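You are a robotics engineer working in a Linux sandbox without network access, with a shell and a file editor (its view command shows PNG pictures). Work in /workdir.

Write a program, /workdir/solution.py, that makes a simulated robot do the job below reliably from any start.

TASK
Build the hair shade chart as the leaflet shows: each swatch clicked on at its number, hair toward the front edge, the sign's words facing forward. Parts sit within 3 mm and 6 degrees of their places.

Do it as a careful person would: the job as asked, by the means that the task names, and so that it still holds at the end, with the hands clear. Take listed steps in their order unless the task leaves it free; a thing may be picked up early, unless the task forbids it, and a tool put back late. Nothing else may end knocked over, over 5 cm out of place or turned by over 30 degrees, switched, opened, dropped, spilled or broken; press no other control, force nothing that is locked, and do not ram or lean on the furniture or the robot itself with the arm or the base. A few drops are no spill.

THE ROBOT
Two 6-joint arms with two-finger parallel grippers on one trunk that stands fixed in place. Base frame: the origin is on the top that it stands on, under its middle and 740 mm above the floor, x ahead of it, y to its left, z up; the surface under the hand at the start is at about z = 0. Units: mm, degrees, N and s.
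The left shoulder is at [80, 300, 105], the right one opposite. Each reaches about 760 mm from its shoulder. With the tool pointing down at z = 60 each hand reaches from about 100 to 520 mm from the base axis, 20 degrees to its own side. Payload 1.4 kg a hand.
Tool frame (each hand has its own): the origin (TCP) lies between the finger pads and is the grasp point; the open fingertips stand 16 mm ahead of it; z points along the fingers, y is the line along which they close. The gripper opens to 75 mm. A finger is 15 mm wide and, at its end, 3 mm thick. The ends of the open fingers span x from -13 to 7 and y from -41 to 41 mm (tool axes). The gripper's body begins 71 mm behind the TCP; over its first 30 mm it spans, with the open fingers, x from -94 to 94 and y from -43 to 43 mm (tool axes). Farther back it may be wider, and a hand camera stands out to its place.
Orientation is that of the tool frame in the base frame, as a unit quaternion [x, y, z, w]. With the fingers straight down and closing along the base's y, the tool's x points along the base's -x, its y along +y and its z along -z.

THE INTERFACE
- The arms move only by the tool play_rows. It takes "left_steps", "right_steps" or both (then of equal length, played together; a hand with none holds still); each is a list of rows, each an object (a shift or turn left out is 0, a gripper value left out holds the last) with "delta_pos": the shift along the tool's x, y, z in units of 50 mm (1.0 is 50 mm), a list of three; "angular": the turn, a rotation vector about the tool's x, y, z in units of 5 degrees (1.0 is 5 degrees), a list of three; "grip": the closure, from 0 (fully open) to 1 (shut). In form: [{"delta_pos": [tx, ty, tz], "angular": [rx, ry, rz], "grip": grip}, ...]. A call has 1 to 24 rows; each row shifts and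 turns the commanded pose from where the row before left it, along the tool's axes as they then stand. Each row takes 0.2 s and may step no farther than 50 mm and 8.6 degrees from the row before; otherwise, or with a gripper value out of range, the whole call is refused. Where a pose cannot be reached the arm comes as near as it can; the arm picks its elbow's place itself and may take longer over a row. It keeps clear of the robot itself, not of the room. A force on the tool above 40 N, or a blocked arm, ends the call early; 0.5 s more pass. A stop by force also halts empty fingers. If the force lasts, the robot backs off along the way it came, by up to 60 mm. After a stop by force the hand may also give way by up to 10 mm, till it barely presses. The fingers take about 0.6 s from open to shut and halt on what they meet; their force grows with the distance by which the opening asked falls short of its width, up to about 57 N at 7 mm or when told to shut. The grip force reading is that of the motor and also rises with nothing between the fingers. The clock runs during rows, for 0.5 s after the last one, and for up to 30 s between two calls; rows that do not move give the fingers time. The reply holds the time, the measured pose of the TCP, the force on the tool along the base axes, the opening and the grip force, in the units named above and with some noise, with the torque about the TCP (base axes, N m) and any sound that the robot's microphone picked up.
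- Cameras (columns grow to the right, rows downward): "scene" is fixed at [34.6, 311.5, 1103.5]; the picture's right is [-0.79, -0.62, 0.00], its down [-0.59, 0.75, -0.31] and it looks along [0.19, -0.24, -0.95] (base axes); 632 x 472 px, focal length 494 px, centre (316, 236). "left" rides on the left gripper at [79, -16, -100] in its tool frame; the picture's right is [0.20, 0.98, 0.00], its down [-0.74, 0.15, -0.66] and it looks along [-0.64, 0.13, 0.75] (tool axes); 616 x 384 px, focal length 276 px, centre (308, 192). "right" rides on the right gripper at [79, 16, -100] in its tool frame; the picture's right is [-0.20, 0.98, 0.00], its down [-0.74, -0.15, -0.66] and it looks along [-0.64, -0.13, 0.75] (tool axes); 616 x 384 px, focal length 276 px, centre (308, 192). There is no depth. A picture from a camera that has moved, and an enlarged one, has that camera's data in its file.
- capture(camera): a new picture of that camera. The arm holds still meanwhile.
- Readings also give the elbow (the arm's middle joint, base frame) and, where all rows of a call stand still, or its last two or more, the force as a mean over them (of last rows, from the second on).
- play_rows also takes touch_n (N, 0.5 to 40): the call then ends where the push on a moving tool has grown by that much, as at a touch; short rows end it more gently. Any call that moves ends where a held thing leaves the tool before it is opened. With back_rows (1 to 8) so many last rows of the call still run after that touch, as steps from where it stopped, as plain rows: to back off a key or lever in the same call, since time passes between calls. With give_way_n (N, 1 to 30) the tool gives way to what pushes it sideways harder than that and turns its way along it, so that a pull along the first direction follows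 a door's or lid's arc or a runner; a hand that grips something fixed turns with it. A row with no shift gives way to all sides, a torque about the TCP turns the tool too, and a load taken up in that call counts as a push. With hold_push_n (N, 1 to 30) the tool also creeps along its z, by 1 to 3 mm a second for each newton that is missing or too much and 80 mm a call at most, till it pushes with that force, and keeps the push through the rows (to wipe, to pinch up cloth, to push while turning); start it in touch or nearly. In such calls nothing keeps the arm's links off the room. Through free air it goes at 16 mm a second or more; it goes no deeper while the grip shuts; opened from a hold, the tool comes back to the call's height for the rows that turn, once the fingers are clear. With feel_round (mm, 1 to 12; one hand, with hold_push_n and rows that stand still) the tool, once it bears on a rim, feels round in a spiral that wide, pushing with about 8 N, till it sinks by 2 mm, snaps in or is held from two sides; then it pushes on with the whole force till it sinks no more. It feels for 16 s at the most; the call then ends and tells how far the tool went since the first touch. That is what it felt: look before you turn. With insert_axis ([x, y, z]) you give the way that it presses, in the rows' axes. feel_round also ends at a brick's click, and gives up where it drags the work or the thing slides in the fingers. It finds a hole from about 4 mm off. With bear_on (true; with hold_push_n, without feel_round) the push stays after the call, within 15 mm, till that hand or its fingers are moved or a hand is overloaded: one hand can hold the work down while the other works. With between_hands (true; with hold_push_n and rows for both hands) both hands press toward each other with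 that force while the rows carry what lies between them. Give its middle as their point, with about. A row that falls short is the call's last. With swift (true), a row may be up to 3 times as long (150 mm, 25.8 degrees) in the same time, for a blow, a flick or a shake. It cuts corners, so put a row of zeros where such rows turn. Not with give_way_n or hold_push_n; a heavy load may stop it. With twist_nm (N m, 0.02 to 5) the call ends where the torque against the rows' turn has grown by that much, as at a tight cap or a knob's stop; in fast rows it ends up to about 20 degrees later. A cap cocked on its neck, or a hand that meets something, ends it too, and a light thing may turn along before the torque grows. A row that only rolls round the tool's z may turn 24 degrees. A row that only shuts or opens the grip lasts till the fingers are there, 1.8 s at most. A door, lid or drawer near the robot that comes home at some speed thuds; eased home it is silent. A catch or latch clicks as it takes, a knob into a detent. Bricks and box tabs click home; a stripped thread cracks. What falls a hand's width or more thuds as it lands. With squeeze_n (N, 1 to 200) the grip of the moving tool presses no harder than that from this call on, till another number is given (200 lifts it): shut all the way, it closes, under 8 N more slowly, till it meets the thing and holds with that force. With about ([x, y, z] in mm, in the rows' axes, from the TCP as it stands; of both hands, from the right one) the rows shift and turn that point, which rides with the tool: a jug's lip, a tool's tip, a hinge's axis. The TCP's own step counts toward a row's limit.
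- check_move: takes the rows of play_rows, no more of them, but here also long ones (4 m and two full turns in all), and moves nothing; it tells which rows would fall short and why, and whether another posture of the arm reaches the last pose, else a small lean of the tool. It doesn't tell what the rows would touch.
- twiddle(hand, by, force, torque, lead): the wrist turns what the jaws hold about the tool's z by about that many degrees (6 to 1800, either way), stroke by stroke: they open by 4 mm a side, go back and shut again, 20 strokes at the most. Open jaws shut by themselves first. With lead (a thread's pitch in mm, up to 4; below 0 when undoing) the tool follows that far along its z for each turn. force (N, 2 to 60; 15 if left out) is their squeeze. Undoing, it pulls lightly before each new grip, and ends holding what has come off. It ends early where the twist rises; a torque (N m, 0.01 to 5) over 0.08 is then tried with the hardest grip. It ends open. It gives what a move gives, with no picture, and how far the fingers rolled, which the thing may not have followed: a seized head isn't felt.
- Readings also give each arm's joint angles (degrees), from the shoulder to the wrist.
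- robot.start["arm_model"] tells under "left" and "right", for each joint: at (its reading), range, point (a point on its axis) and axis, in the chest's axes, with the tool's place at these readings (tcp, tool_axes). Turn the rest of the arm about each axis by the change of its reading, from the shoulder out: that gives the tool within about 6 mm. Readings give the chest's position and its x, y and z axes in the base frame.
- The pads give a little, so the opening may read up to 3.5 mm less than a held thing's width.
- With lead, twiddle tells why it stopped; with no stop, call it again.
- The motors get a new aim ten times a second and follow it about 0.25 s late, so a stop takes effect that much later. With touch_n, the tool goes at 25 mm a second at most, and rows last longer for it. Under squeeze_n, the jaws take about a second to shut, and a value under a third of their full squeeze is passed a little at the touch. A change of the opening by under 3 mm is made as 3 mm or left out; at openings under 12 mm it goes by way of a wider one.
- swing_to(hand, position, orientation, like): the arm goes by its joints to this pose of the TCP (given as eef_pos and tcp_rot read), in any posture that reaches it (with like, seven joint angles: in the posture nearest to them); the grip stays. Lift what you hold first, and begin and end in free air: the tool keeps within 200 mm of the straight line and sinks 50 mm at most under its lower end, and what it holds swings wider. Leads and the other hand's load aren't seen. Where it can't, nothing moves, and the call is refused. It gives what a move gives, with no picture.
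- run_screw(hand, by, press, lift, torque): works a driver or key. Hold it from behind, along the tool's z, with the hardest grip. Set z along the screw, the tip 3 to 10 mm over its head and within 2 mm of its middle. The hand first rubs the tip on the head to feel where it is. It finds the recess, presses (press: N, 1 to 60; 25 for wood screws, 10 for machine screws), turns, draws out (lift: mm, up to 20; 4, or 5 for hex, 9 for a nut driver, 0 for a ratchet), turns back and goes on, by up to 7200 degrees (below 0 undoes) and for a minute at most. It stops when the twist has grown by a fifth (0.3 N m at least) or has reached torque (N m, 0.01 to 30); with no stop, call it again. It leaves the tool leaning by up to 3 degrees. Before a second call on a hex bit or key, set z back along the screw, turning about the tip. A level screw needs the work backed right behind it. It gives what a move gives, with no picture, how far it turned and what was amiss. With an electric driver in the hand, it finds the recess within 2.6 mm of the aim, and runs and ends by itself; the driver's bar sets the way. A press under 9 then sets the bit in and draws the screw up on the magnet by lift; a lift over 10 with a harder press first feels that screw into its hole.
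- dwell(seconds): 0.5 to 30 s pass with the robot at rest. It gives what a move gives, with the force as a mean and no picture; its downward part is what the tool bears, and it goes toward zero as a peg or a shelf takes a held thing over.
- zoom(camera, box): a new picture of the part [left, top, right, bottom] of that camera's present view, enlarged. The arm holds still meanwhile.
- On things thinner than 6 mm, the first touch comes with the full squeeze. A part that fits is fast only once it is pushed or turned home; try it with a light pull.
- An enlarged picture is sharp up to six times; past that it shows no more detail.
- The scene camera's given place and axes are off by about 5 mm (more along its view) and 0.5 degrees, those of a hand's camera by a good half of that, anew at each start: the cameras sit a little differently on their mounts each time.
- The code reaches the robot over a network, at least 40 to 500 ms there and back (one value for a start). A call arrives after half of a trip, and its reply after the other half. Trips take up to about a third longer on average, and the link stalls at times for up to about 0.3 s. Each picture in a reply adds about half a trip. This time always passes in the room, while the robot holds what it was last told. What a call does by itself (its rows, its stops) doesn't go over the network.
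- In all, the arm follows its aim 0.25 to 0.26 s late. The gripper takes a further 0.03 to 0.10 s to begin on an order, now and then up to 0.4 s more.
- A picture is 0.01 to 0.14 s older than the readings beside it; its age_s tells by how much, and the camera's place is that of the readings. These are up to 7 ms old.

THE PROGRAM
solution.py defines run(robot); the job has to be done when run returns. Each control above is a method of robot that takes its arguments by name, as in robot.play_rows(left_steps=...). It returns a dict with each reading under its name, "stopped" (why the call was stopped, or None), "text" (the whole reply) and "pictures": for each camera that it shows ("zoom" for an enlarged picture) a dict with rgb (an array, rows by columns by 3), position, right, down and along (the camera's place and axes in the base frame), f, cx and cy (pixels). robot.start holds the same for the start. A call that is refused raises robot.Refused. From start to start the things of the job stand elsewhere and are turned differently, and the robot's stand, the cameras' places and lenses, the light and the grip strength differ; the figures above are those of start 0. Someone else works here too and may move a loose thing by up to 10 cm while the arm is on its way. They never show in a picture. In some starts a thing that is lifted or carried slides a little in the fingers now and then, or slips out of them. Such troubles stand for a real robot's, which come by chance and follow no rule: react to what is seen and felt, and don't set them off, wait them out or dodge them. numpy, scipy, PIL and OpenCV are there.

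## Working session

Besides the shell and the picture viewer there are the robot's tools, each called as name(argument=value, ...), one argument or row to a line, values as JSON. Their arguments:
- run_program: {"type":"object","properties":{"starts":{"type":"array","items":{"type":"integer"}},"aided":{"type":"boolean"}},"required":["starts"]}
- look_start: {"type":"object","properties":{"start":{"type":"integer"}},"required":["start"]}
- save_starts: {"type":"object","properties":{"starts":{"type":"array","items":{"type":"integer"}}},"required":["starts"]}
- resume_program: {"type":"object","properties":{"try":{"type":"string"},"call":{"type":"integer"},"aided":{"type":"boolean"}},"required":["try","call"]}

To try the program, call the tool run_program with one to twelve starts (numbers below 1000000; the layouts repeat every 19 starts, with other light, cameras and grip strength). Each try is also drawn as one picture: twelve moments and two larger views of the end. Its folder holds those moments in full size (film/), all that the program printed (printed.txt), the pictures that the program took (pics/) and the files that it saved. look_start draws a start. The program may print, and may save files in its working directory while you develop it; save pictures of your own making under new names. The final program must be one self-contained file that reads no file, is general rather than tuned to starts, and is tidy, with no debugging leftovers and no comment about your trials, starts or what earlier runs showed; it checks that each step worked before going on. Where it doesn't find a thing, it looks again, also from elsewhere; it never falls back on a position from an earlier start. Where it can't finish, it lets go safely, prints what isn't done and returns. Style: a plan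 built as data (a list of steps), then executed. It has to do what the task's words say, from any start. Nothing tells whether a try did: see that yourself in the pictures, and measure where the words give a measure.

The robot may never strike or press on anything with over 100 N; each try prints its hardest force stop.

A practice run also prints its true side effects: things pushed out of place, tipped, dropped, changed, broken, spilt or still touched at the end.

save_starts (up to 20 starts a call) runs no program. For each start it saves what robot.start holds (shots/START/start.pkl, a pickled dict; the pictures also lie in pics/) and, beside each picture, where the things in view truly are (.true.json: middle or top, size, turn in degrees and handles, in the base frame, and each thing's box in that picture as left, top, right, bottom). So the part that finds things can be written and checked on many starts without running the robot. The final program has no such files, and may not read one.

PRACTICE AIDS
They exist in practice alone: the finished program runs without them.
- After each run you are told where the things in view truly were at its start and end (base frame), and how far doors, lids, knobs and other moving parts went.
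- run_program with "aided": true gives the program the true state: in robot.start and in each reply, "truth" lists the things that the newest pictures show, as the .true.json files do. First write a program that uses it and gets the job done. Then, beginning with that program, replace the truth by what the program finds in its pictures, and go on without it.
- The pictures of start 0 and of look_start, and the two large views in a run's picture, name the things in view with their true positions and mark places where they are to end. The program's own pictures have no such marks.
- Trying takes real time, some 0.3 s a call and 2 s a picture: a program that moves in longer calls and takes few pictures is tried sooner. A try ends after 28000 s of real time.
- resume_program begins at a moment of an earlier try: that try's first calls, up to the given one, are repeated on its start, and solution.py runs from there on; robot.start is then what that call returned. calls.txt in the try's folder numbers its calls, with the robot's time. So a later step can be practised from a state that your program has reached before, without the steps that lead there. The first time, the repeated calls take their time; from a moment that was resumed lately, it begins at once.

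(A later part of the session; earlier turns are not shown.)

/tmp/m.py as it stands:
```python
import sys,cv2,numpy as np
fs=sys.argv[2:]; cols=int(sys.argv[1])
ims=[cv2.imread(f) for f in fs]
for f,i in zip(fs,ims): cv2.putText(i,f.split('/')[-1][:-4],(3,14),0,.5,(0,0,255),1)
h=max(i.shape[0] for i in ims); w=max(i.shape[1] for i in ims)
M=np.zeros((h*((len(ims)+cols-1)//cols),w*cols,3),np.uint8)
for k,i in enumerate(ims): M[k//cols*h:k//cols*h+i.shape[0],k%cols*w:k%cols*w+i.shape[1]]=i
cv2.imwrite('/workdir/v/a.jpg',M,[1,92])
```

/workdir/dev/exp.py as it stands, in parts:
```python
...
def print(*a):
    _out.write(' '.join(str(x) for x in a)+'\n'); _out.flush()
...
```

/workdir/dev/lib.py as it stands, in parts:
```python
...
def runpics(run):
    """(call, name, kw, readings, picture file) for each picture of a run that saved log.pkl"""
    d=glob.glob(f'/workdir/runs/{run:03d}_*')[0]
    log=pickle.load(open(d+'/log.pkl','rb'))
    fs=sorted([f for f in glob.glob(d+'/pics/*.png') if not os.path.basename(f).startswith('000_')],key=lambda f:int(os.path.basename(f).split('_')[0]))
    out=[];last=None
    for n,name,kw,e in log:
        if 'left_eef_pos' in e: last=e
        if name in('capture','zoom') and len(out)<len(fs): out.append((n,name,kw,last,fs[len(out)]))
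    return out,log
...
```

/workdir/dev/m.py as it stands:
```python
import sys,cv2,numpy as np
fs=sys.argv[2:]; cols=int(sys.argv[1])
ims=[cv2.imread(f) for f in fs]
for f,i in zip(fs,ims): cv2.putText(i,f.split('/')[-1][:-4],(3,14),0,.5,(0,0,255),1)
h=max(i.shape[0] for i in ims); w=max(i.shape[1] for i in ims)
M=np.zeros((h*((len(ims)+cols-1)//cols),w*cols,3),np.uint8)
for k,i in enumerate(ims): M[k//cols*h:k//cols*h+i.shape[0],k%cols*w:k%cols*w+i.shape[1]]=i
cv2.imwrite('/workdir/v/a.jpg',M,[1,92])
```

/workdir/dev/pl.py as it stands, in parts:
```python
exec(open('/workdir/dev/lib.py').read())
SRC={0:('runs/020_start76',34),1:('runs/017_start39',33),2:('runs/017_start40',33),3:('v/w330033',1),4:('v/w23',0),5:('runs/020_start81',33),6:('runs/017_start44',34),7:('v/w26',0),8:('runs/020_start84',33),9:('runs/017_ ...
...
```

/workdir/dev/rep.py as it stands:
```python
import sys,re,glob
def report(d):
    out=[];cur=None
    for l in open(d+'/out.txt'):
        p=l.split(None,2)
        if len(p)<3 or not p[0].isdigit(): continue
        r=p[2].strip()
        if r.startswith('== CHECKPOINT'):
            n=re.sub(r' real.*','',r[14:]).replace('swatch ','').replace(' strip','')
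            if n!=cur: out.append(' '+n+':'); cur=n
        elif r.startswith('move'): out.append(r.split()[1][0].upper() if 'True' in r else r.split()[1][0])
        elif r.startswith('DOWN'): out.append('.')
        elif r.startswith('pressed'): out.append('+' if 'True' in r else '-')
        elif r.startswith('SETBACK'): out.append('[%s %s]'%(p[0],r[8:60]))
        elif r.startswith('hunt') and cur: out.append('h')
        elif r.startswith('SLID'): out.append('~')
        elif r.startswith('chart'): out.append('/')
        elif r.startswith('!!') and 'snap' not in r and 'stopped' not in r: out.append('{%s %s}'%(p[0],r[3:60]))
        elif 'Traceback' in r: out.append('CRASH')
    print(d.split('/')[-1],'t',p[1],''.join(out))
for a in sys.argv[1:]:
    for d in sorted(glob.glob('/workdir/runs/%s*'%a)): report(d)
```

```bash
cd /workdir && for s in 60 105; do echo == $s; awk '/CHECKPOINT sign/{f=1} f' runs/025_start$s/out.txt | grep -v 'confirm \(swatch\|left\|right\|nat\|warm\|fash\)\|review \(swatch\|left\|right\|nat\|warm\|fash\)\|settle' | cut -c1-220; done; ls runs/025_start60/*.jpg | tail -30
```

```text
== 60
114 294 == CHECKPOINT sign real 477 cpu 121 rss 407
114 294  move right 1.63 True  [460.56 96.78 32. ] -1 0 grip [ 0. 0.66 -0.75] [ 0. -45. 52.]
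116 300   look right False [ 1.87 0.05 -1.18 0.08 -0.06 0.55] sigma [2.61 2.51 2.44 0.56 0.55 0.6 ] 0.59 2893
116 300   lying sign [ 0.65 2.57 0.02 0.22 -1.36 0.25] [0.35 0.86 0. ]
119 308   width 2.6
122 314 DROPPED 0 0.16476672668594522 [ 434.22 -176.57 58.55] [ 0.24 -0.02 0.97]
135 330   chart [-0.04 0.02 -0. -0. 0. -0.13] 0.64 1139
135 330   hunt sign [350.15 341.39 8. ] 0 90 [ 0.45 0.73 0. -0.01]
135 330   DISMISS sign [350.15 341.39 8. ]
137 346 == CHECKPOINT sign real 550 cpu 128 rss 410
140 351   look right False [-1.05 -0.66 -0.16 -0.24 0.17 -0.15] sigma [1.5 1.5 1.26 0.34 0.35 0.33] 0.73 2508
145 351   hunt sign [ 501.31 -192.24 2. ] 7 90 [ 0.66 0.42 0.02 -0.11]
147 363   look right False [-0.11 0.25 0.04 -0.13 -0. 0.17] sigma [1.24 1.35 1.24 0.34 0.33 0.32] 0.58 1423
149 368   look right False [-0.25 -0.22 -0. -0.02 0.04 0.08] sigma [1.22 1.21 1.21 0.32 0.33 0.31] 0.67 2376
151 373   look right False [-1.09 0.96 1.96 0.18 0.31 0.1 ] sigma [1.66 1.59 1.39 0.37 0.37 0.34] 0.79 1321
156 373   hunt sign [ 173.4 -309. 7.37] -1 13 [ 0.36 0.63 0. -0.36]
158 382   look right False [-0.64 0.45 3.44 0.37 0.12 0.01] sigma [1.79 1.51 1.57 0.37 0.38 0.35] 0.86 527
162 382   hunt sign [ 654.35 -394.23 -0. ] -180 0 [ 0.48 0.4 0. -0.22]
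166 395   look left False [-0.27 0.64 0.9 -0.05 0.06 0.16] sigma [1.37 1.54 1.26 0.34 0.33 0.32] 0.75 2383
171 395   hunt sign [497.27 417.31 7.9 ] -152 90 [ 0.43 0.9 0. -0.02]
171 395   DISMISS sign [497.27 417.31 7.9 ]
173 407   look left False [ 0.75 -0.04 0.14 0.03 0.14 -0.13] sigma [1.3 1.29 1.24 0.33 0.33 0.32] 0.7 1453
175 412   look left False [-0.48 0.66 -0.16 0.08 0.05 -0.1 ] sigma [1.23 1.25 1.19 0.32 0.32 0.32] 0.76 2244
177 417   look left False [ 0.92 0.48 0.92 0.01 -0.09 -0.01] sigma [1.45 1.6 1.35 0.35 0.34 0.33] 0.78 1812
182 417   hunt sign [497.73 418.35 7.9 ] -151 90 [0.47 0.93 0. 0.05]
182 417   DISMISS sign [497.73 418.35 7.9 ]
184 427   look left False [-0.01 0.17 -0.25 -0.11 0.25 0.02] sigma [1.79 1.58 1.53 0.37 0.37 0.35] 0.8 1320
189 427   hunt sign [175.03 416.05 7.99] -180 90 [0.4 0.99 0. 0.19]
189 427   DISMISS sign [175.03 416.05 7.99]
189 427 SETBACK it is not to be seen
200 445   chart [ 0.01 -0. -0. -0. 0. -0. ] 0.64 1139
200 445   hunt sign [ 346.75 -399.14 -0. ] -90 0 [ 0.51 0.37 0. -0.22]
202 461 == CHECKPOINT sign real 714 cpu 159 rss 436
205 465   look right False [-0.41 -0.32 -0.27 -0.1 0.24 -0.11] sigma [1.32 1.31 1.14 0.3 0.31 0.29] 0.73 2560
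210 465   hunt sign [ 501.49 -192.05 2. ] 7 90 [ 0.66 0.41 0.02 -0.12]
212 477   look right False [-0.62 -0.22 0.16 -0.06 0.1 -0.03] sigma [1.11 1.19 1.12 0.3 0.3 0.29] 0.58 1447
214 482   look right False [-0.43 -0.26 0.29 0.04 -0.06 0.06] sigma [1.1 1.1 1.1 0.28 0.29 0.28] 0.67 2368
216 487   look right False [-0.65 0.63 1.22 0.13 0.06 0.02] sigma [1.52 1.42 1.25 0.33 0.33 0.32] 0.78 1292
221 487   hunt sign [ 173.29 -308.63 7.12] -1 13 [ 0.36 0.68 0. -0.31]
223 496   look right False [-0.71 0.23 2.77 0.33 0.17 -0. ] sigma [1.68 1.4 1.48 0.34 0.35 0.32] 0.86 530
227 496   hunt sign [ 499.74 -488.87 -0. ] 90 0 [ 0.56 0.29 0. -0.25]
231 509   look left False [-0.01 0.26 -0.46 0.13 0.02 0.1 ] sigma [1.22 1.35 1.14 0.3 0.3 0.29] 0.75 2380
236 509   hunt sign [241.4 360.72 6.13] -180 3 [ 0.35 0.87 0. -0.13]
238 521   look left False [ 0.05 -0.16 0.14 0.14 0.09 -0.11] sigma [1.15 1.16 1.13 0.3 0.3 0.29] 0.7 1437
240 526   look left False [-0.1 0.34 0.43 0.02 -0.07 -0.04] sigma [1.11 1.12 1.09 0.29 0.29 0.28] 0.75 2256
242 531   look left False [ 1.01 0.38 0.95 -0.07 -0.04 0.2 ] sigma [1.3 1.42 1.22 0.32 0.31 0.3 ] 0.79 1802
247 531   hunt sign [286.63 346.63 8. ] -180 90 [ 0.4 0.59 0. -0.21]
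249 540   look left False [-0.48 0.18 0.12 -0.05 0.04 -0.03] sigma [1.57 1.39 1.36 0.33 0.33 0.31] 0.81 1319
254 540   hunt sign [209.72 368.04 6. ] 0 0 [0.45 0.76 0. 0.11]
254 540  move left 0.93 True  [460.52 96.5 32. ] -1 0 grip [ 0. -0.38 -0.92] [ 0. -45. 52.]
256 550   look left False [ 2.25 3.19 -0.77 -0. 0.28 -0.11] sigma [3.05 3.11 2.59 0.7 0.68 0.67] 0.76 856
256 550   lying sign [ 2.32 0.05 -0.01 0.13 0.08 1.54] [0.49 0.17 0. ]
256 550   lying sign [-17.09 -2.96 0.1 -6.31 -2.33 1.81] [0.51 0.84 0. ]
256 550 == CHECKPOINT sign real 836 cpu 185 rss 436
256 550  move left 1.35 True  [460.52 96.5 32. ] -1 0 grip [ 0. -0.38 -0.92] [ 0. -45. 52.]
258 552   look left False [ 0.56 -0.11 -0.13 -0. -0.02 0.06] sigma [1.58 1.58 1.5 0.43 0.42 0.4 ] 0.72 943
258 552   lying sign [-6.7 2.48 0.1 -2.4 -1.39 -0.28] [0.48 0.77 0. ]
260 558   width 0.0
260 558 SETBACK the fingers missed it
273 573   chart [-0.03 -0. -0. -0. 0. 0. ] 0.63 1139
273 573   confirm sign [-8.26 0.66 -0. 0. -0. -2.67] [ 0.13 0.2 -0.24]
273 573   hunt sign [ 509.32 -179.85 -7.41] 8 66 [ 0.62 0.49 0.13 -0.18]
275 590 == CHECKPOINT sign real 883 cpu 192 rss 436
278 594   look right False [-0.89 -0.21 -0.26 -0.1 0.17 0. ] sigma [1.24 1.23 1.08 0.29 0.29 0.28] 0.74 2504
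283 594   hunt sign [ 501.53 -192.47 2. ] 7 90 [ 0.68 0.42 0.01 -0.1 ]
285 606   look right False [-0.18 -0.32 0.02 0.07 0.02 -0.03] sigma [1.06 1.12 1.06 0.28 0.28 0.28] 0.58 1407
287 611   look right False [-0.21 0.03 0.33 -0.02 0.01 0.05] sigma [1.05 1.04 1.05 0.27 0.28 0.27] 0.67 2358
289 616   look right False [-0.44 0.38 1.1 0.15 -0.02 0.01] sigma [1.43 1.33 1.18 0.31 0.32 0.3 ] 0.8 1226
294 616   hunt sign [ 168.42 -270.65 2.02] 0 90 [ 0.5 0.45 0. -0.25]
296 624   look right False [-0.51 0.76 2.33 0.26 0.07 0.07] sigma [1.61 1.34 1.42 0.33 0.34 0.31] 0.86 531
300 624   hunt sign [ 491.1 -488.88 -0. ] 90 0 [ 0.54 0.29 0. -0.27]
304 638   look left False [-0.21 0.21 -0.48 0.08 0.03 0.09] sigma [1.15 1.25 1.08 0.28 0.28 0.27] 0.73 2467
304 638   review sign [-10.75 2.83 0. -0. 0. -0.04] [0.22 0.51 0. 0.92] [187.96 362.88 6.62]
304 638   DISMISS sign [187.96 362.88 6.62]
309 638   hunt sign [510.02 87.66 2. ] 1 90 [ 0.25 0.99 0. -0.11]
311 650   look left False [ 1.16 0.48 0.17 -0.03 -0.06 -0.16] sigma [1.09 1.09 1.08 0.28 0.28 0.28] 0.68 1522
311 650   review sign [-1.86 -0.01 -0. -0. -0. -0.08] [ 0.16 0.48 -0.2 0.62] [510.02 87.66 2. ]
311 650   DISMISS sign [510.02 87.66 2. ]
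313 655   look left False [-0.11 0.15 0.01 0.12 -0. 0.01] sigma [1.05 1.06 1.04 0.27 0.27 0.27] 0.76 2224
315 660   look left False [ 0.48 -0.05 0.37 0.04 -0.05 0.01] sigma [1.22 1.32 1.15 0.3 0.29 0.28] 0.79 1812
320 660   hunt sign [168.66 346.11 8. ] -180 90 [0.44 0.76 0. 0. ]
320 660   DISMISS sign [168.66 346.11 8. ]
322 669   look left False [-0.4 -0.05 0.11 0.07 -0.02 0.01] sigma [1.43 1.29 1.27 0.31 0.31 0.3 ] 0.8 1316
327 669   hunt sign [210.1 376.89 6. ] 0 0 [0.45 0.73 0. 0.08]
327 669  move left 1.63 True  [460.5 96.5 32. ] -1 0 grip [ 0. -0.38 -0.92] [ 0. -45. 52.]
329 679   look left False [-0.04 0.18 -0.03 0.11 -0.06 -0.08] sigma [1.19 1.21 1.2 0.34 0.33 0.31] 0.78 835
329 679   lying sign [0.02 0.43 0. 0.29 0.36 1.3 ] [0.5 0.25 0. ]
329 679   lying sign [-18.5 1.55 0.18 -0.11 -1.61 0.11] [0.49 0.72 0. ]
329 679 == CHECKPOINT sign real 1009 cpu 219 rss 436
329 679  move left 1.64 True  [460.5 96.5 32. ] -1 0 grip [ 0. -0.38 -0.92] [ 0. -45. 52.]
331 682   look left False [-0.08 0.22 -0.1 0.05 -0.11 -0.01] sigma [1.21 1.21 1.18 0.33 0.32 0.3 ] 0.75 860
331 682   lying sign [-5.77 2.89 0.12 -0.12 -0.56 0.01] [0.49 0.72 0. ]
333 688   width 0.0
333 688 SETBACK the fingers missed it
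346 702   chart [ 0.01 -0.01 -0. -0. 0. -0. ] 0.64 1139
346 702   confirm sign [-7.93 -0.36 -0. -0. 0. -0.14] [ 0.18 0.32 -0.18]
346 702   hunt sign [350.76 358.42 7.9 ] -1 90 [ 0.48 0.53 0. -0.19]
348 719 CYCLE 0 False
== 105
105 255 == CHECKPOINT sign real 387 cpu 75 rss 550
105 255  move right 1.24 True  [480.16 46.15 32. ] 0 0 grip [ 0. 0.66 -0.75] [ 0. -45. 52.]
107 258   look right False [-0. -0.44 -0.02 -0.2 -0.27 0.14] sigma [2.15 2.11 1.83 0.49 0.48 0.47] 0.63 2985
107 258   lying sign [-0.08 2.98 0.05 0.19 -1.29 -0.01] [0.39 0.87 0. ]
109 264   width 2.7
112 268 DROPPED 0 0.3118064405583417 [ 435.99 -151.19 65.45] [ 0.24 -0.04 0.97]
128 284   chart [ 0.05 -0.06 0. -0. -0. -0. ] 0.62 1257
128 284   hunt sign [465.1 399.75 5.9 ] -174 0 [ 0.49 0.56 0. -0.05]
130 300 == CHECKPOINT sign real 454 cpu 84 rss 576
133 304   look right False [-0.17 -0.27 1.46 -0.11 0.09 -0.13] sigma [1.42 1.4 1.24 0.33 0.34 0.32] 0.74 2863
138 304   hunt sign [ 586.58 -247.41 -0. ] 72 0 [ 0.36 0.61 0. -0.13]
140 315   look right False [ 0.25 -0.08 -0.49 0.04 0.25 -0.19] sigma [1.22 1.28 1.23 0.33 0.32 0.32] 0.63 1323
142 319   look right False [-0.32 -0.03 0.09 -0.01 0.08 0.04] sigma [1.19 1.19 1.17 0.31 0.31 0.31] 0.74 2122
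144 324   look right False [-0.89 0.9 0.68 0.02 0.19 0.02] sigma [1.54 1.52 1.32 0.36 0.35 0.33] 0.81 1285
149 324   hunt sign [ 618.41 -189.37 2. ] -97 90 [ 0.25 0.79 0. -0.16]
151 331   look right False [-0.36 1.09 0.92 0.14 0.12 -0.1 ] sigma [1.71 1.53 1.53 0.36 0.36 0.34] 0.89 500
155 331   hunt sign [ 504.92 -498.24 -0. ] 90 0 [ 0.55 0.3 0. -0.25]
159 342   look left False [-1.38 -0.25 -0.64 0.1 0.22 -0.15] sigma [1.49 1.59 1.3 0.34 0.34 0.32] 0.69 2039
164 342   hunt sign [394.52 236.16 -2.5 ] 92 77 [ 0.48 0.76 0. -0.11]
166 353   look left False [-0.32 0.08 -0.09 -0.05 -0.03 -0.22] sigma [1.28 1.32 1.24 0.33 0.33 0.32] 0.68 1873
168 357   look left False [-0.31 0.09 0. -0.03 0.08 -0.14] sigma [1.22 1.23 1.19 0.31 0.32 0.31] 0.71 2240
170 362   look left False [ 1.25 -0.76 1.02 -0.33 -0.28 -0.03] sigma [1.64 1.66 1.43 0.36 0.36 0.34] 0.75 1508
170 362   review sign [-0.6 -1.1 0. -0. 0. 1.56] [0.39 0.35 0. 0.99] [465.1 399.75 5.9 ]
170 362   DISMISS sign [465.1 399.75 5.9 ]
175 362   hunt sign [241.21 334.81 7.9 ] 0 90 [0.43 0.8 0. 0.03]
175 362   DISMISS sign [241.21 334.81 7.9 ]
177 369   look left False [ 0.87 -0.39 0.48 -0.08 -0.11 0.08] sigma [1.88 1.57 1.6 0.37 0.37 0.35] 0.78 1179
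182 369   hunt sign [212.46 367.32 6. ] 0 0 [0.44 0.67 0. 0.01]
182 369  move left 2.34 True  [480.21 46.09 32. ] 0 0 grip [ 0. -0.61 -0.79] [ 0. -45. 52.]
184 377   look left False [ 3.64 -0.06 -3.22 0.11 0.28 -0.46] sigma [3.67 3.69 3.31 0.87 0.83 0.83] 0.76 731
184 377   lying sign [ 1.34 -1.43 0.05 -0.02 0.03 1.84] [0.47 0.14 0. ]
184 377   lying sign [-16.43 0. -0.13 0.46 -2.03 -0.07] [0.47 0.69 0. ]
184 377 == CHECKPOINT sign real 580 cpu 113 rss 576
184 377  move left 2.39 True  [480.21 46.09 32. ] 0 0 grip [ 0. -0.61 -0.79] [ 0. -45. 52.]
186 379   look left False [ 0.51 -0.53 -0.23 -0.2 0.03 0.12] sigma [1.43 1.46 1.46 0.43 0.42 0.38] 0.75 807
186 379   lying sign [-6.52 2.29 -0. 0.05 -0.5 0.01] [0.46 0.73 0. ]
188 384   width 0.0
188 384 SETBACK the fingers missed it
204 397   chart [ 0. -0. 0. -0. -0. -0.] 0.62 1257
204 397   confirm sign [-5.07 0.74 -0. 0. 0. 0.18] [0.17 0.4 0. ]
204 397   hunt sign [460.69 444.93 5.9 ] -175 0 [ 0.49 0.55 0. -0.06]
206 415 == CHECKPOINT sign real 636 cpu 122 rss 605
209 418   look right False [ 0.05 -0.63 -0.3 -0.11 0.07 -0.03] sigma [1.27 1.25 1.13 0.29 0.31 0.29] 0.75 2853
214 418   hunt sign [ 504.72 -164.24 3. ] 170 2 [ 0.46 0.6 0. -0.04]
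216 430   look right False [ 0.32 -0.5 0.05 -0.07 -0.01 -0.09] sigma [1.1 1.14 1.11 0.29 0.29 0.29] 0.62 1413
218 435   look right False [-0.39 -0.46 0.13 0.12 0.05 0.04] sigma [1.09 1.09 1.08 0.28 0.29 0.28] 0.75 2215
220 439   look right False [-1.23 0.62 0.37 0.03 0.04 0.14] sigma [1.42 1.38 1.22 0.33 0.32 0.3 ] 0.81 1312
225 439   hunt sign [ 502.92 -165.28 3.4 ] 167 9 [ 0.39 0.85 0. -0.14]
227 446   look right False [-0.08 0.8 0.73 0.09 0.12 -0.02] sigma [1.61 1.41 1.43 0.34 0.34 0.32] 0.89 503
231 446   hunt sign [ 98.16 -497.49 -0. ] 90 0 [ 0.54 0.3 0. -0.26]
235 457   look left False [ 0.11 0.01 -0.32 0.07 -0. 0.09] sigma [1.32 1.39 1.16 0.3 0.31 0.29] 0.72 2044
240 457   hunt sign [186.69 335.04 6. ] 0 0 [ 0.44 0.64 0. -0.01]
242 467   look left False [-0.5 -0.41 0.17 -0.02 0.08 -0.07] sigma [1.14 1.17 1.12 0.3 0.29 0.29] 0.66 1872
244 471   look left False [ 0.01 -0.3 -0.06 0.11 0.01 0.07] sigma [1.1 1.12 1.09 0.28 0.29 0.28] 0.73 2254
246 476   look left False [ 1.08 -0.45 1.33 -0.14 -0.22 0.15] sigma [1.44 1.46 1.3 0.33 0.32 0.31] 0.78 1568
246 476   review sign [-4.81 -0.49 0. 0. 0. -0.02] [0.23 0.55 0. 0.87] [186.69 335.04 6. ]
246 476   DISMISS sign [186.69 335.04 6. ]
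251 476   hunt sign [353.26 329.49 8. ] 0 90 [ 0.45 0.63 0. -0.12]
251 476   DISMISS sign [353.26 329.49 8. ]
253 482   look left False [ 0.6 -0.05 0.4 -0.07 -0.08 -0.03] sigma [1.63 1.39 1.43 0.33 0.33 0.32] 0.77 1170
258 482   hunt sign [180.35 399. 7.98] -180 90 [0.42 0.99 0. 0.21]
258 482   DISMISS sign [180.35 399. 7.98]
258 482 SETBACK it is not to be seen
272 498   chart [-0. 0. 0. -0. -0. -0.] 0.62 1257
272 498   hunt sign [353.7 335.55 8. ] 0 90 [ 0.49 0.87 0. -0.05]
272 498   DISMISS sign [353.7 335.55 8. ]
274 514 == CHECKPOINT sign real 784 cpu 156 rss 605
277 518   look right False [ 0. -0.08 -0.03 -0.14 0.05 -0.02] sigma [1.19 1.17 1.07 0.28 0.29 0.27] 0.74 2853
282 518   hunt sign [ 599.55 -251.31 -0. ] 72 0 [0.35 0.76 0. 0.01]
282 518  move right 9.5 False  [254. 200. 0.] 100 0 grip [ 0. -0.66 -0.75] [ 0. 60. 52.]
284 531   look right False [-1.29 -1.65 0.47 -0.03 -0.15 -0.31] sigma [2.44 2.4 2.12 0.53 0.53 0.52] 0.61 294
284 531   lying sign [ 0.65 -2.54 0.22 -0.9 -0.29 -0.07] [0.47 0.37 0. ]
284 531   lying sign [ 4.49 -3.63 1.01 -1.6 -1.92 0.4 ] [0.47 0.38 0. ]
284 531   DISMISS sign [ 599.55 -251.31 -0. ]
284 531 SETBACK it is not where it seemed to be
299 545   chart [ 0. -0. 0. -0. -0. 0.] 0.62 1257
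299 545   hunt sign [335.13 345.18 5.9 ] -180 0 [ 0.46 0.54 0. -0.1 ]
301 561 CYCLE 0 False
runs/025_start60/s0175_cal.jpg
runs/025_start60/s0177_cal.jpg
runs/025_start60/s0184_cal.jpg
runs/025_start60/s0200_survey.jpg
runs/025_start60/s0205_cal.jpg
runs/025_start60/s0212_cal.jpg
runs/025_start60/s0214_cal.jpg
runs/025_start60/s0216_cal.jpg
runs/025_start60/s0223_cal.jpg
runs/025_start60/s0231_cal.jpg
runs/025_start60/s0238_cal.jpg
runs/025_start60/s0240_cal.jpg
runs/025_start60/s0242_cal.jpg
runs/025_start60/s0249_cal.jpg
runs/025_start60/s0256_lying.jpg
runs/025_start60/s0258_lying.jpg
runs/025_start60/s0273_survey.jpg
runs/025_start60/s0278_cal.jpg
runs/025_start60/s0285_cal.jpg
runs/025_start60/s0287_cal.jpg
runs/025_start60/s0289_cal.jpg
runs/025_start60/s0296_cal.jpg
runs/025_start60/s0304_cal.jpg
runs/025_start60/s0311_cal.jpg
runs/025_start60/s0313_cal.jpg
runs/025_start60/s0315_cal.jpg
runs/025_start60/s0322_cal.jpg
runs/025_start60/s0329_lying.jpg
runs/025_start60/s0331_lying.jpg
runs/025_start60/s0346_survey.jpg
```

View /workdir/runs/025_start60/film.png

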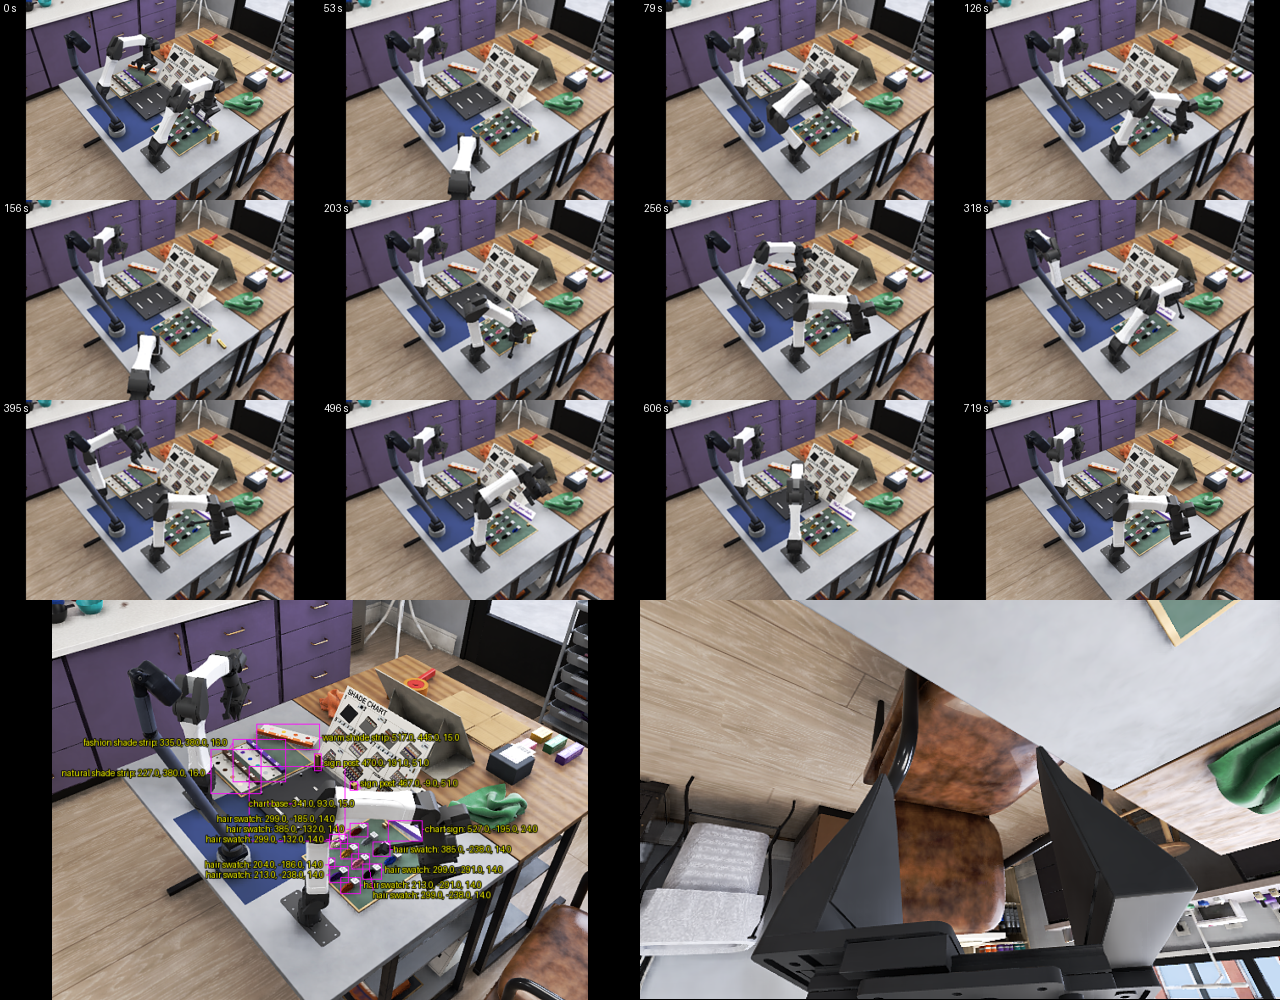

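```bash
cd /workdir && ls runs/025_start60/my | awk -F_ '$1>=140 && $1<=146'; python dev/m.py 2 runs/025_start60/s0140_cal.jpg runs/025_start60/s0151_cal.jpg runs/025_start105/s0133_cal.jpg runs/025_start105/s0144_cal.jpg runs/025_start60/s0116_lying.jpg runs/025_start105/s0284_lying.jpg
```

```text
0140_right.json
0140_right.png
0141_right.json
0141_right.png
0142_zoom.json
0142_zoom.png
0143_zoom.json
0143_zoom.png
0144_zoom.json
0144_zoom.png
0145_zoom.json
0145_zoom.png
```

View /workdir/v/a.jpg

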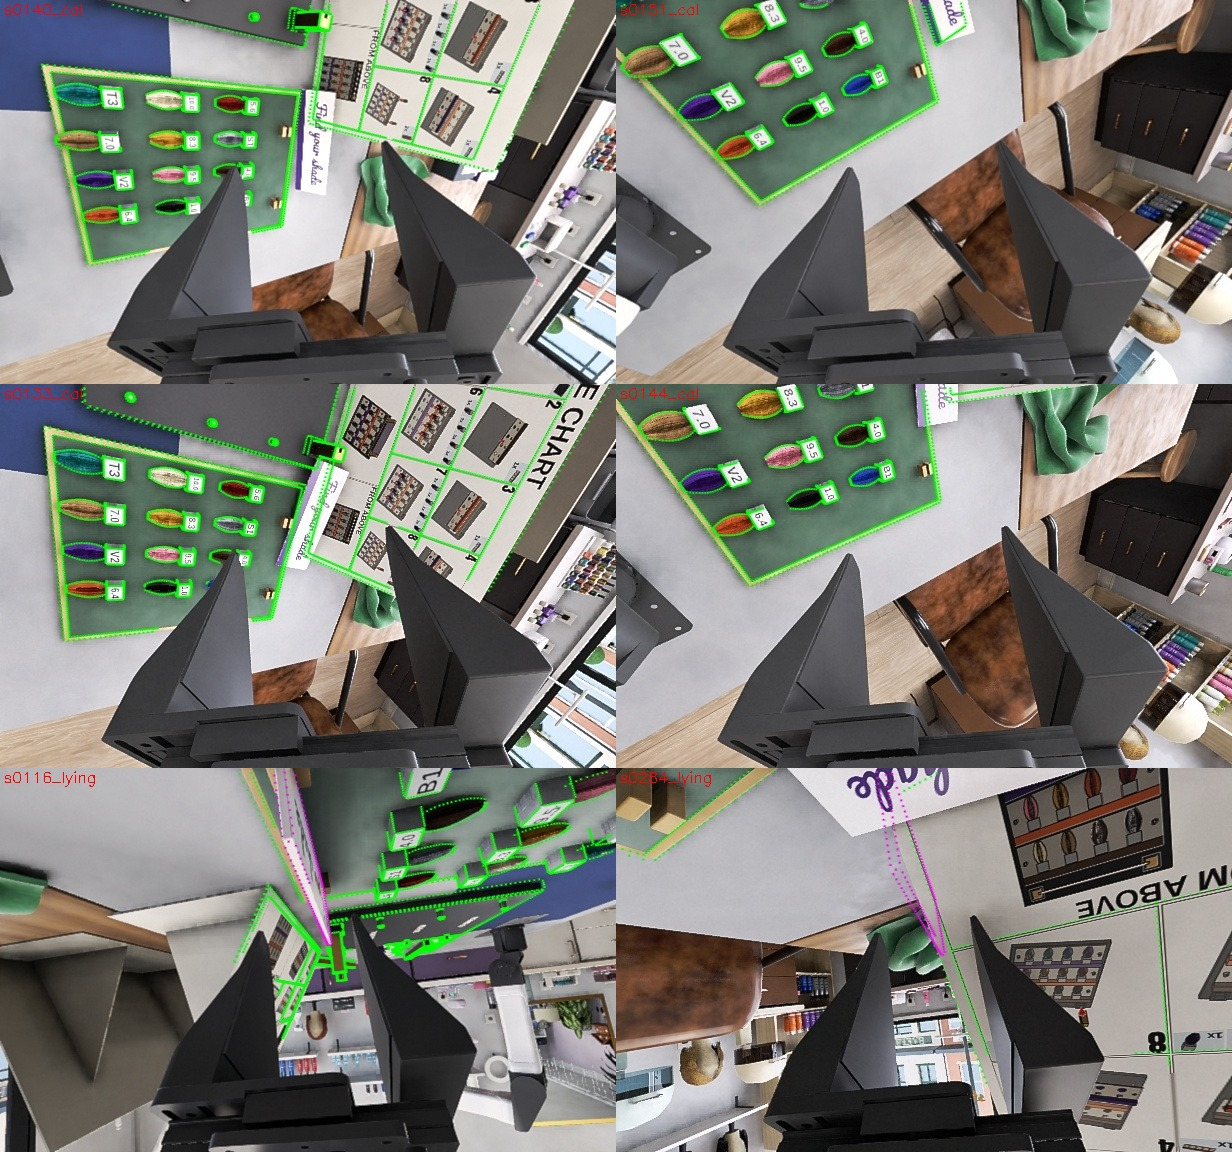

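```bash
cd /workdir && python dev/rep.py 010 017 020 022 023 | grep -o '^[0-9_a-z]* \|sign:.*' | paste - - | cut -c1-330; for d in 022_start90 022_start91 023_start102; do echo $d; awk '/CHECKPOINT sign/{f=1} f' runs/$d/out.txt | grep 'SETBACK\|width\|hunt sign\|move' | head -12 | cut -c1-160; ls runs/$d/*survey.jpg | tail -9 | tr '\n' ' '; done
```

```text
010_start2 	sign:R picked:.../ end:
010_start3 	sign:R picked:.../ end:
010_start7 	sign:R picked:...../ end:
010_start9 	sign:R[586 the hand is held up]R picked:.../ end:
017_start32 	sign:R.../hh left post:L right post:R end:
017_start39 	sign:R..../hh left post:L right post:R end:
017_start40 	sign:R.../hh left post:L right post:R end:
017_start44 	sign:R.../hh left post:L right post:R end:
017_start47 	sign:R.../ end:
020_start76 	sign:R...../ end:
020_start80 	sign:rR[582 it is not where it seemed to be]/hhhhhhhhhhh[595 no hand can take it]/hhhhhhhhhhh[610 no hand can take it]/hhhhhhhhhhh[625 no hand can take it]/hhhhhhhhhhh natural:[640 no hand can take it]/hhhhhhhhhhhhhhhhhhhhhhhhhhhhhhhhhhhhhh[700 no hand can take it]/hhhhhhhhhhhhhhhhhhhhhhhhhhhhhhhhhhhhhh[759 no hand 
020_start81 	sign:R...../ end:
020_start84 	sign:R.../ end:
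020_start86 	sign:R..../ end:
020_start87 	sign:R.../ end:
022_start88 	sign:R.../ end:
022_start90 	sign:R[577 stopped in row 6 (right hand): the held thing left t]/h[597 no hand can take it]/h[615 no hand can take it]/h[633 no hand can take it]/[651 no hand can take it]/[669 no hand can take it]/[687 no hand can take it]/[705 no hand can take it]/ end:
022_start91 	sign:R..............[624 it does not go in]/h[647 no hand can take it]/[664 no hand can take it]/[681 no hand can take it]/[698 no hand can take it]/[715 no hand can take it]/[732 no hand can take it]/[749 no hand can take it]/ end:
022_start92 	sign:R.../ end:
022_start93 	022_start94 
sign:R..../ end:	023_start101 
sign:R..../ end:	023_start102 
sign:R..............~[645 the hand is held up]/h[670 no hand can take it]/[688 no hand can take it]/[706 no hand can take it]/[724 no hand can take it]/[742 no hand can take it]/[760 no hand can take it]/[778 no hand can take it]/ end:	023_start105 
sign:R[554 stopped in row 5 (right hand): the held thing left t]/hR......../ end:	023_start106 
sign:R.../ 10.0:R end:	023_start112 
sign:R..../ end:	023_start60 
sign:R............[619 it does not go in]/R......../ end:	
022_start90
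567 1043  move right 0.51 True  [475.26 11.44 32. ] -1 0 grip [ 0. 0.61 -0.79] [ 0. 0. 52.]
573 1057   width 2.7
577 1061 SETBACK stopped in row 6 (right hand): the held thing left the tool; the commanded pose is now the measured one
595 1079   hunt sign [532.88 167.07 2. ] 0 90 [0.25 0.97 0. 0.02]
597 1098 SETBACK no hand can take it
613 1122   hunt sign [496.44 4.39 15.66] 179 23 [0.4 0.87 0. 0.14]
615 1142 SETBACK no hand can take it
631 1165   hunt sign [496.47 4.27 15.63] -179 23 [0.41 0.9 0. 0.08]
633 1185 SETBACK no hand can take it
651 1223 SETBACK no hand can take it
669 1262 SETBACK no hand can take it
687 1298 SETBACK no hand can take it
runs/022_start90/s0565_survey.jpg runs/022_start90/s0595_survey.jpg runs/022_start90/s0613_survey.jpg runs/022_start90/s0631_survey.jpg runs/022_start90/s0649_survey.jpg runs/022_start90/s0667_survey.jpg runs/022_start90/s0685_survey.jpg runs/022_start90/s0703_survey.jpg runs/022_start90/s0721_survey.jpg 022_start91
530 1175  move right 1.35 True  [473.53 47.76 32. ] 2 0 grip [ 0. 0.61 -0.79] [ 0. 0. 52.]
535 1188   width 2.6
624 1390 SETBACK it does not go in
645 1421   hunt sign [ 516.3 -281.13 7.03] 169 94 [0.53 0.81 0. 0.14]
647 1442 SETBACK no hand can take it
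664 1484 SETBACK no hand can take it
681 1527 SETBACK no hand can take it
698 1570 SETBACK no hand can take it
715 1612 SETBACK no hand can take it
732 1656 SETBACK no hand can take it
749 1699 SETBACK no hand can take it
runs/022_start91/s0528_survey.jpg runs/022_start91/s0645_survey.jpg runs/022_start91/s0662_survey.jpg runs/022_start91/s0679_survey.jpg runs/022_start91/s0696_survey.jpg runs/022_start91/s0713_survey.jpg runs/022_start91/s0730_survey.jpg runs/022_start91/s0747_survey.jpg runs/022_start91/s0764_survey.jpg 023_start102
481 991  move right 1.23 True  [463.87 77.94 32. ] -1 0 grip [ 0. 0.61 -0.79] [ 0. -45. 52.]
486 1002   width 2.7
645 1303 SETBACK the hand is held up
668 1329   hunt sign [415.52 49.96 40.16] -1 91 [0.44 0.86 0. 0.1 ]
670 1345 SETBACK no hand can take it
688 1376 SETBACK no hand can take it
706 1407 SETBACK no hand can take it
724 1438 SETBACK no hand can take it
742 1469 SETBACK no hand can take it
760 1500 SETBACK no hand can take it
778 1532 SETBACK no hand can take it
runs/023_start102/s0479_survey.jpg runs/023_start102/s0668_survey.jpg runs/023_start102/s0686_survey.jpg runs/023_start102/s0704_survey.jpg runs/023_start102/s0722_survey.jpg runs/023_start102/s0740_survey.jpg runs/023_start102/s0758_survey.jpg runs/023_start102/s0776_survey.jpg runs/023_start102/s0794_survey.jpg 
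```

```bash
cd /workdir && python dev/m.py 2 runs/022_start90/s0595_survey.jpg runs/022_start91/s0645_survey.jpg runs/023_start102/s0668_survey.jpg $(ls runs/023_start105/s05[5-9]*_survey.jpg | head -1); cat > /tmp/a.py <<'EOF'
exec(open('/workdir/dev/lib.py').read())
import re
for d in sorted(glob.glob('runs/0[12]*')):
    if not os.path.exists(d+'/out.txt') or not os.path.exists(d+'/log.pkl'): continue
    L=open(d+'/out.txt').read().split('\n'); out=[]; tw=None; name=''; n=0
    for l in L:
        p=l.split()
        if len(p)<3: continue
        if p[2]=='width': tw=float(p[1]); n+=1; nw=int(p[0])
        if 'CHECKPOINT' in l and 'picked' not in l: name=' '.join(p[4:p.index('real')]) if 'real' in p else p[4]
        if 'SETBACK' in l and 'left the' in l: out.append('%s #%d t=%s +%ds/%d calls'%(name,n,p[1],float(p[1])-tw,int(p[0])-nw))
        if p[2]=='SLID': out.append('(slid %s #%d +%ds)'%(name,n,float(p[1])-tw))
    if n>3: print(d[5:],n,out)
EOF
python /tmp/a.py
```

```text
010_start2 26 ['swatch 6.4 #9 t=1072 +4s/2 calls']
010_start3 22 []
010_start7 25 []
010_start9 19 []
017_start32 28 ['swatch V2 #18 t=1121 +4s/3 calls', '(slid swatch T3 #22 +11s)', '(slid left post #25 +6s)']
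017_start39 27 ['right post #21 t=1156 +2s/2 calls']
017_start40 25 []
017_start44 22 []
017_start47 26 []
020_start76 23 []
020_start80 18 ['fashion strip #1 t=917 +4s/4 calls']
020_start81 22 []
020_start84 24 []
020_start86 23 []
020_start87 24 []
022_start88 22 []
022_start90 22 ['sign #22 t=1061 +4s/4 calls']
022_start91 22 []
022_start92 23 []
022_start93 20 []
022_start94 21 []
023_start101 22 ['(slid right post #20 +9s)', '(slid right post #21 +8s)']
023_start102 24 ['(slid sign #24 +297s)']
023_start105 27 ['swatch 6.4 #11 t=550 +4s/2 calls', 'sign #26 t=1096 +1s/1 calls']
023_start106 20 []
023_start112 24 []
023_start60 25 ['natural strip #1 t=131 +4s/2 calls', 'fashion strip #4 t=366 +2s/1 calls', 'left post #21 t=1119 +7s/2 calls']
024_start102 5 []
024_start105 6 []
024_start60 4 []
024_start91 4 []
025_start105 7 ['(slid right post #4 +10s)']
025_start60 8 ['left post #1 t=130 +3s/2 calls']
```

View /workdir/v/a.jpg

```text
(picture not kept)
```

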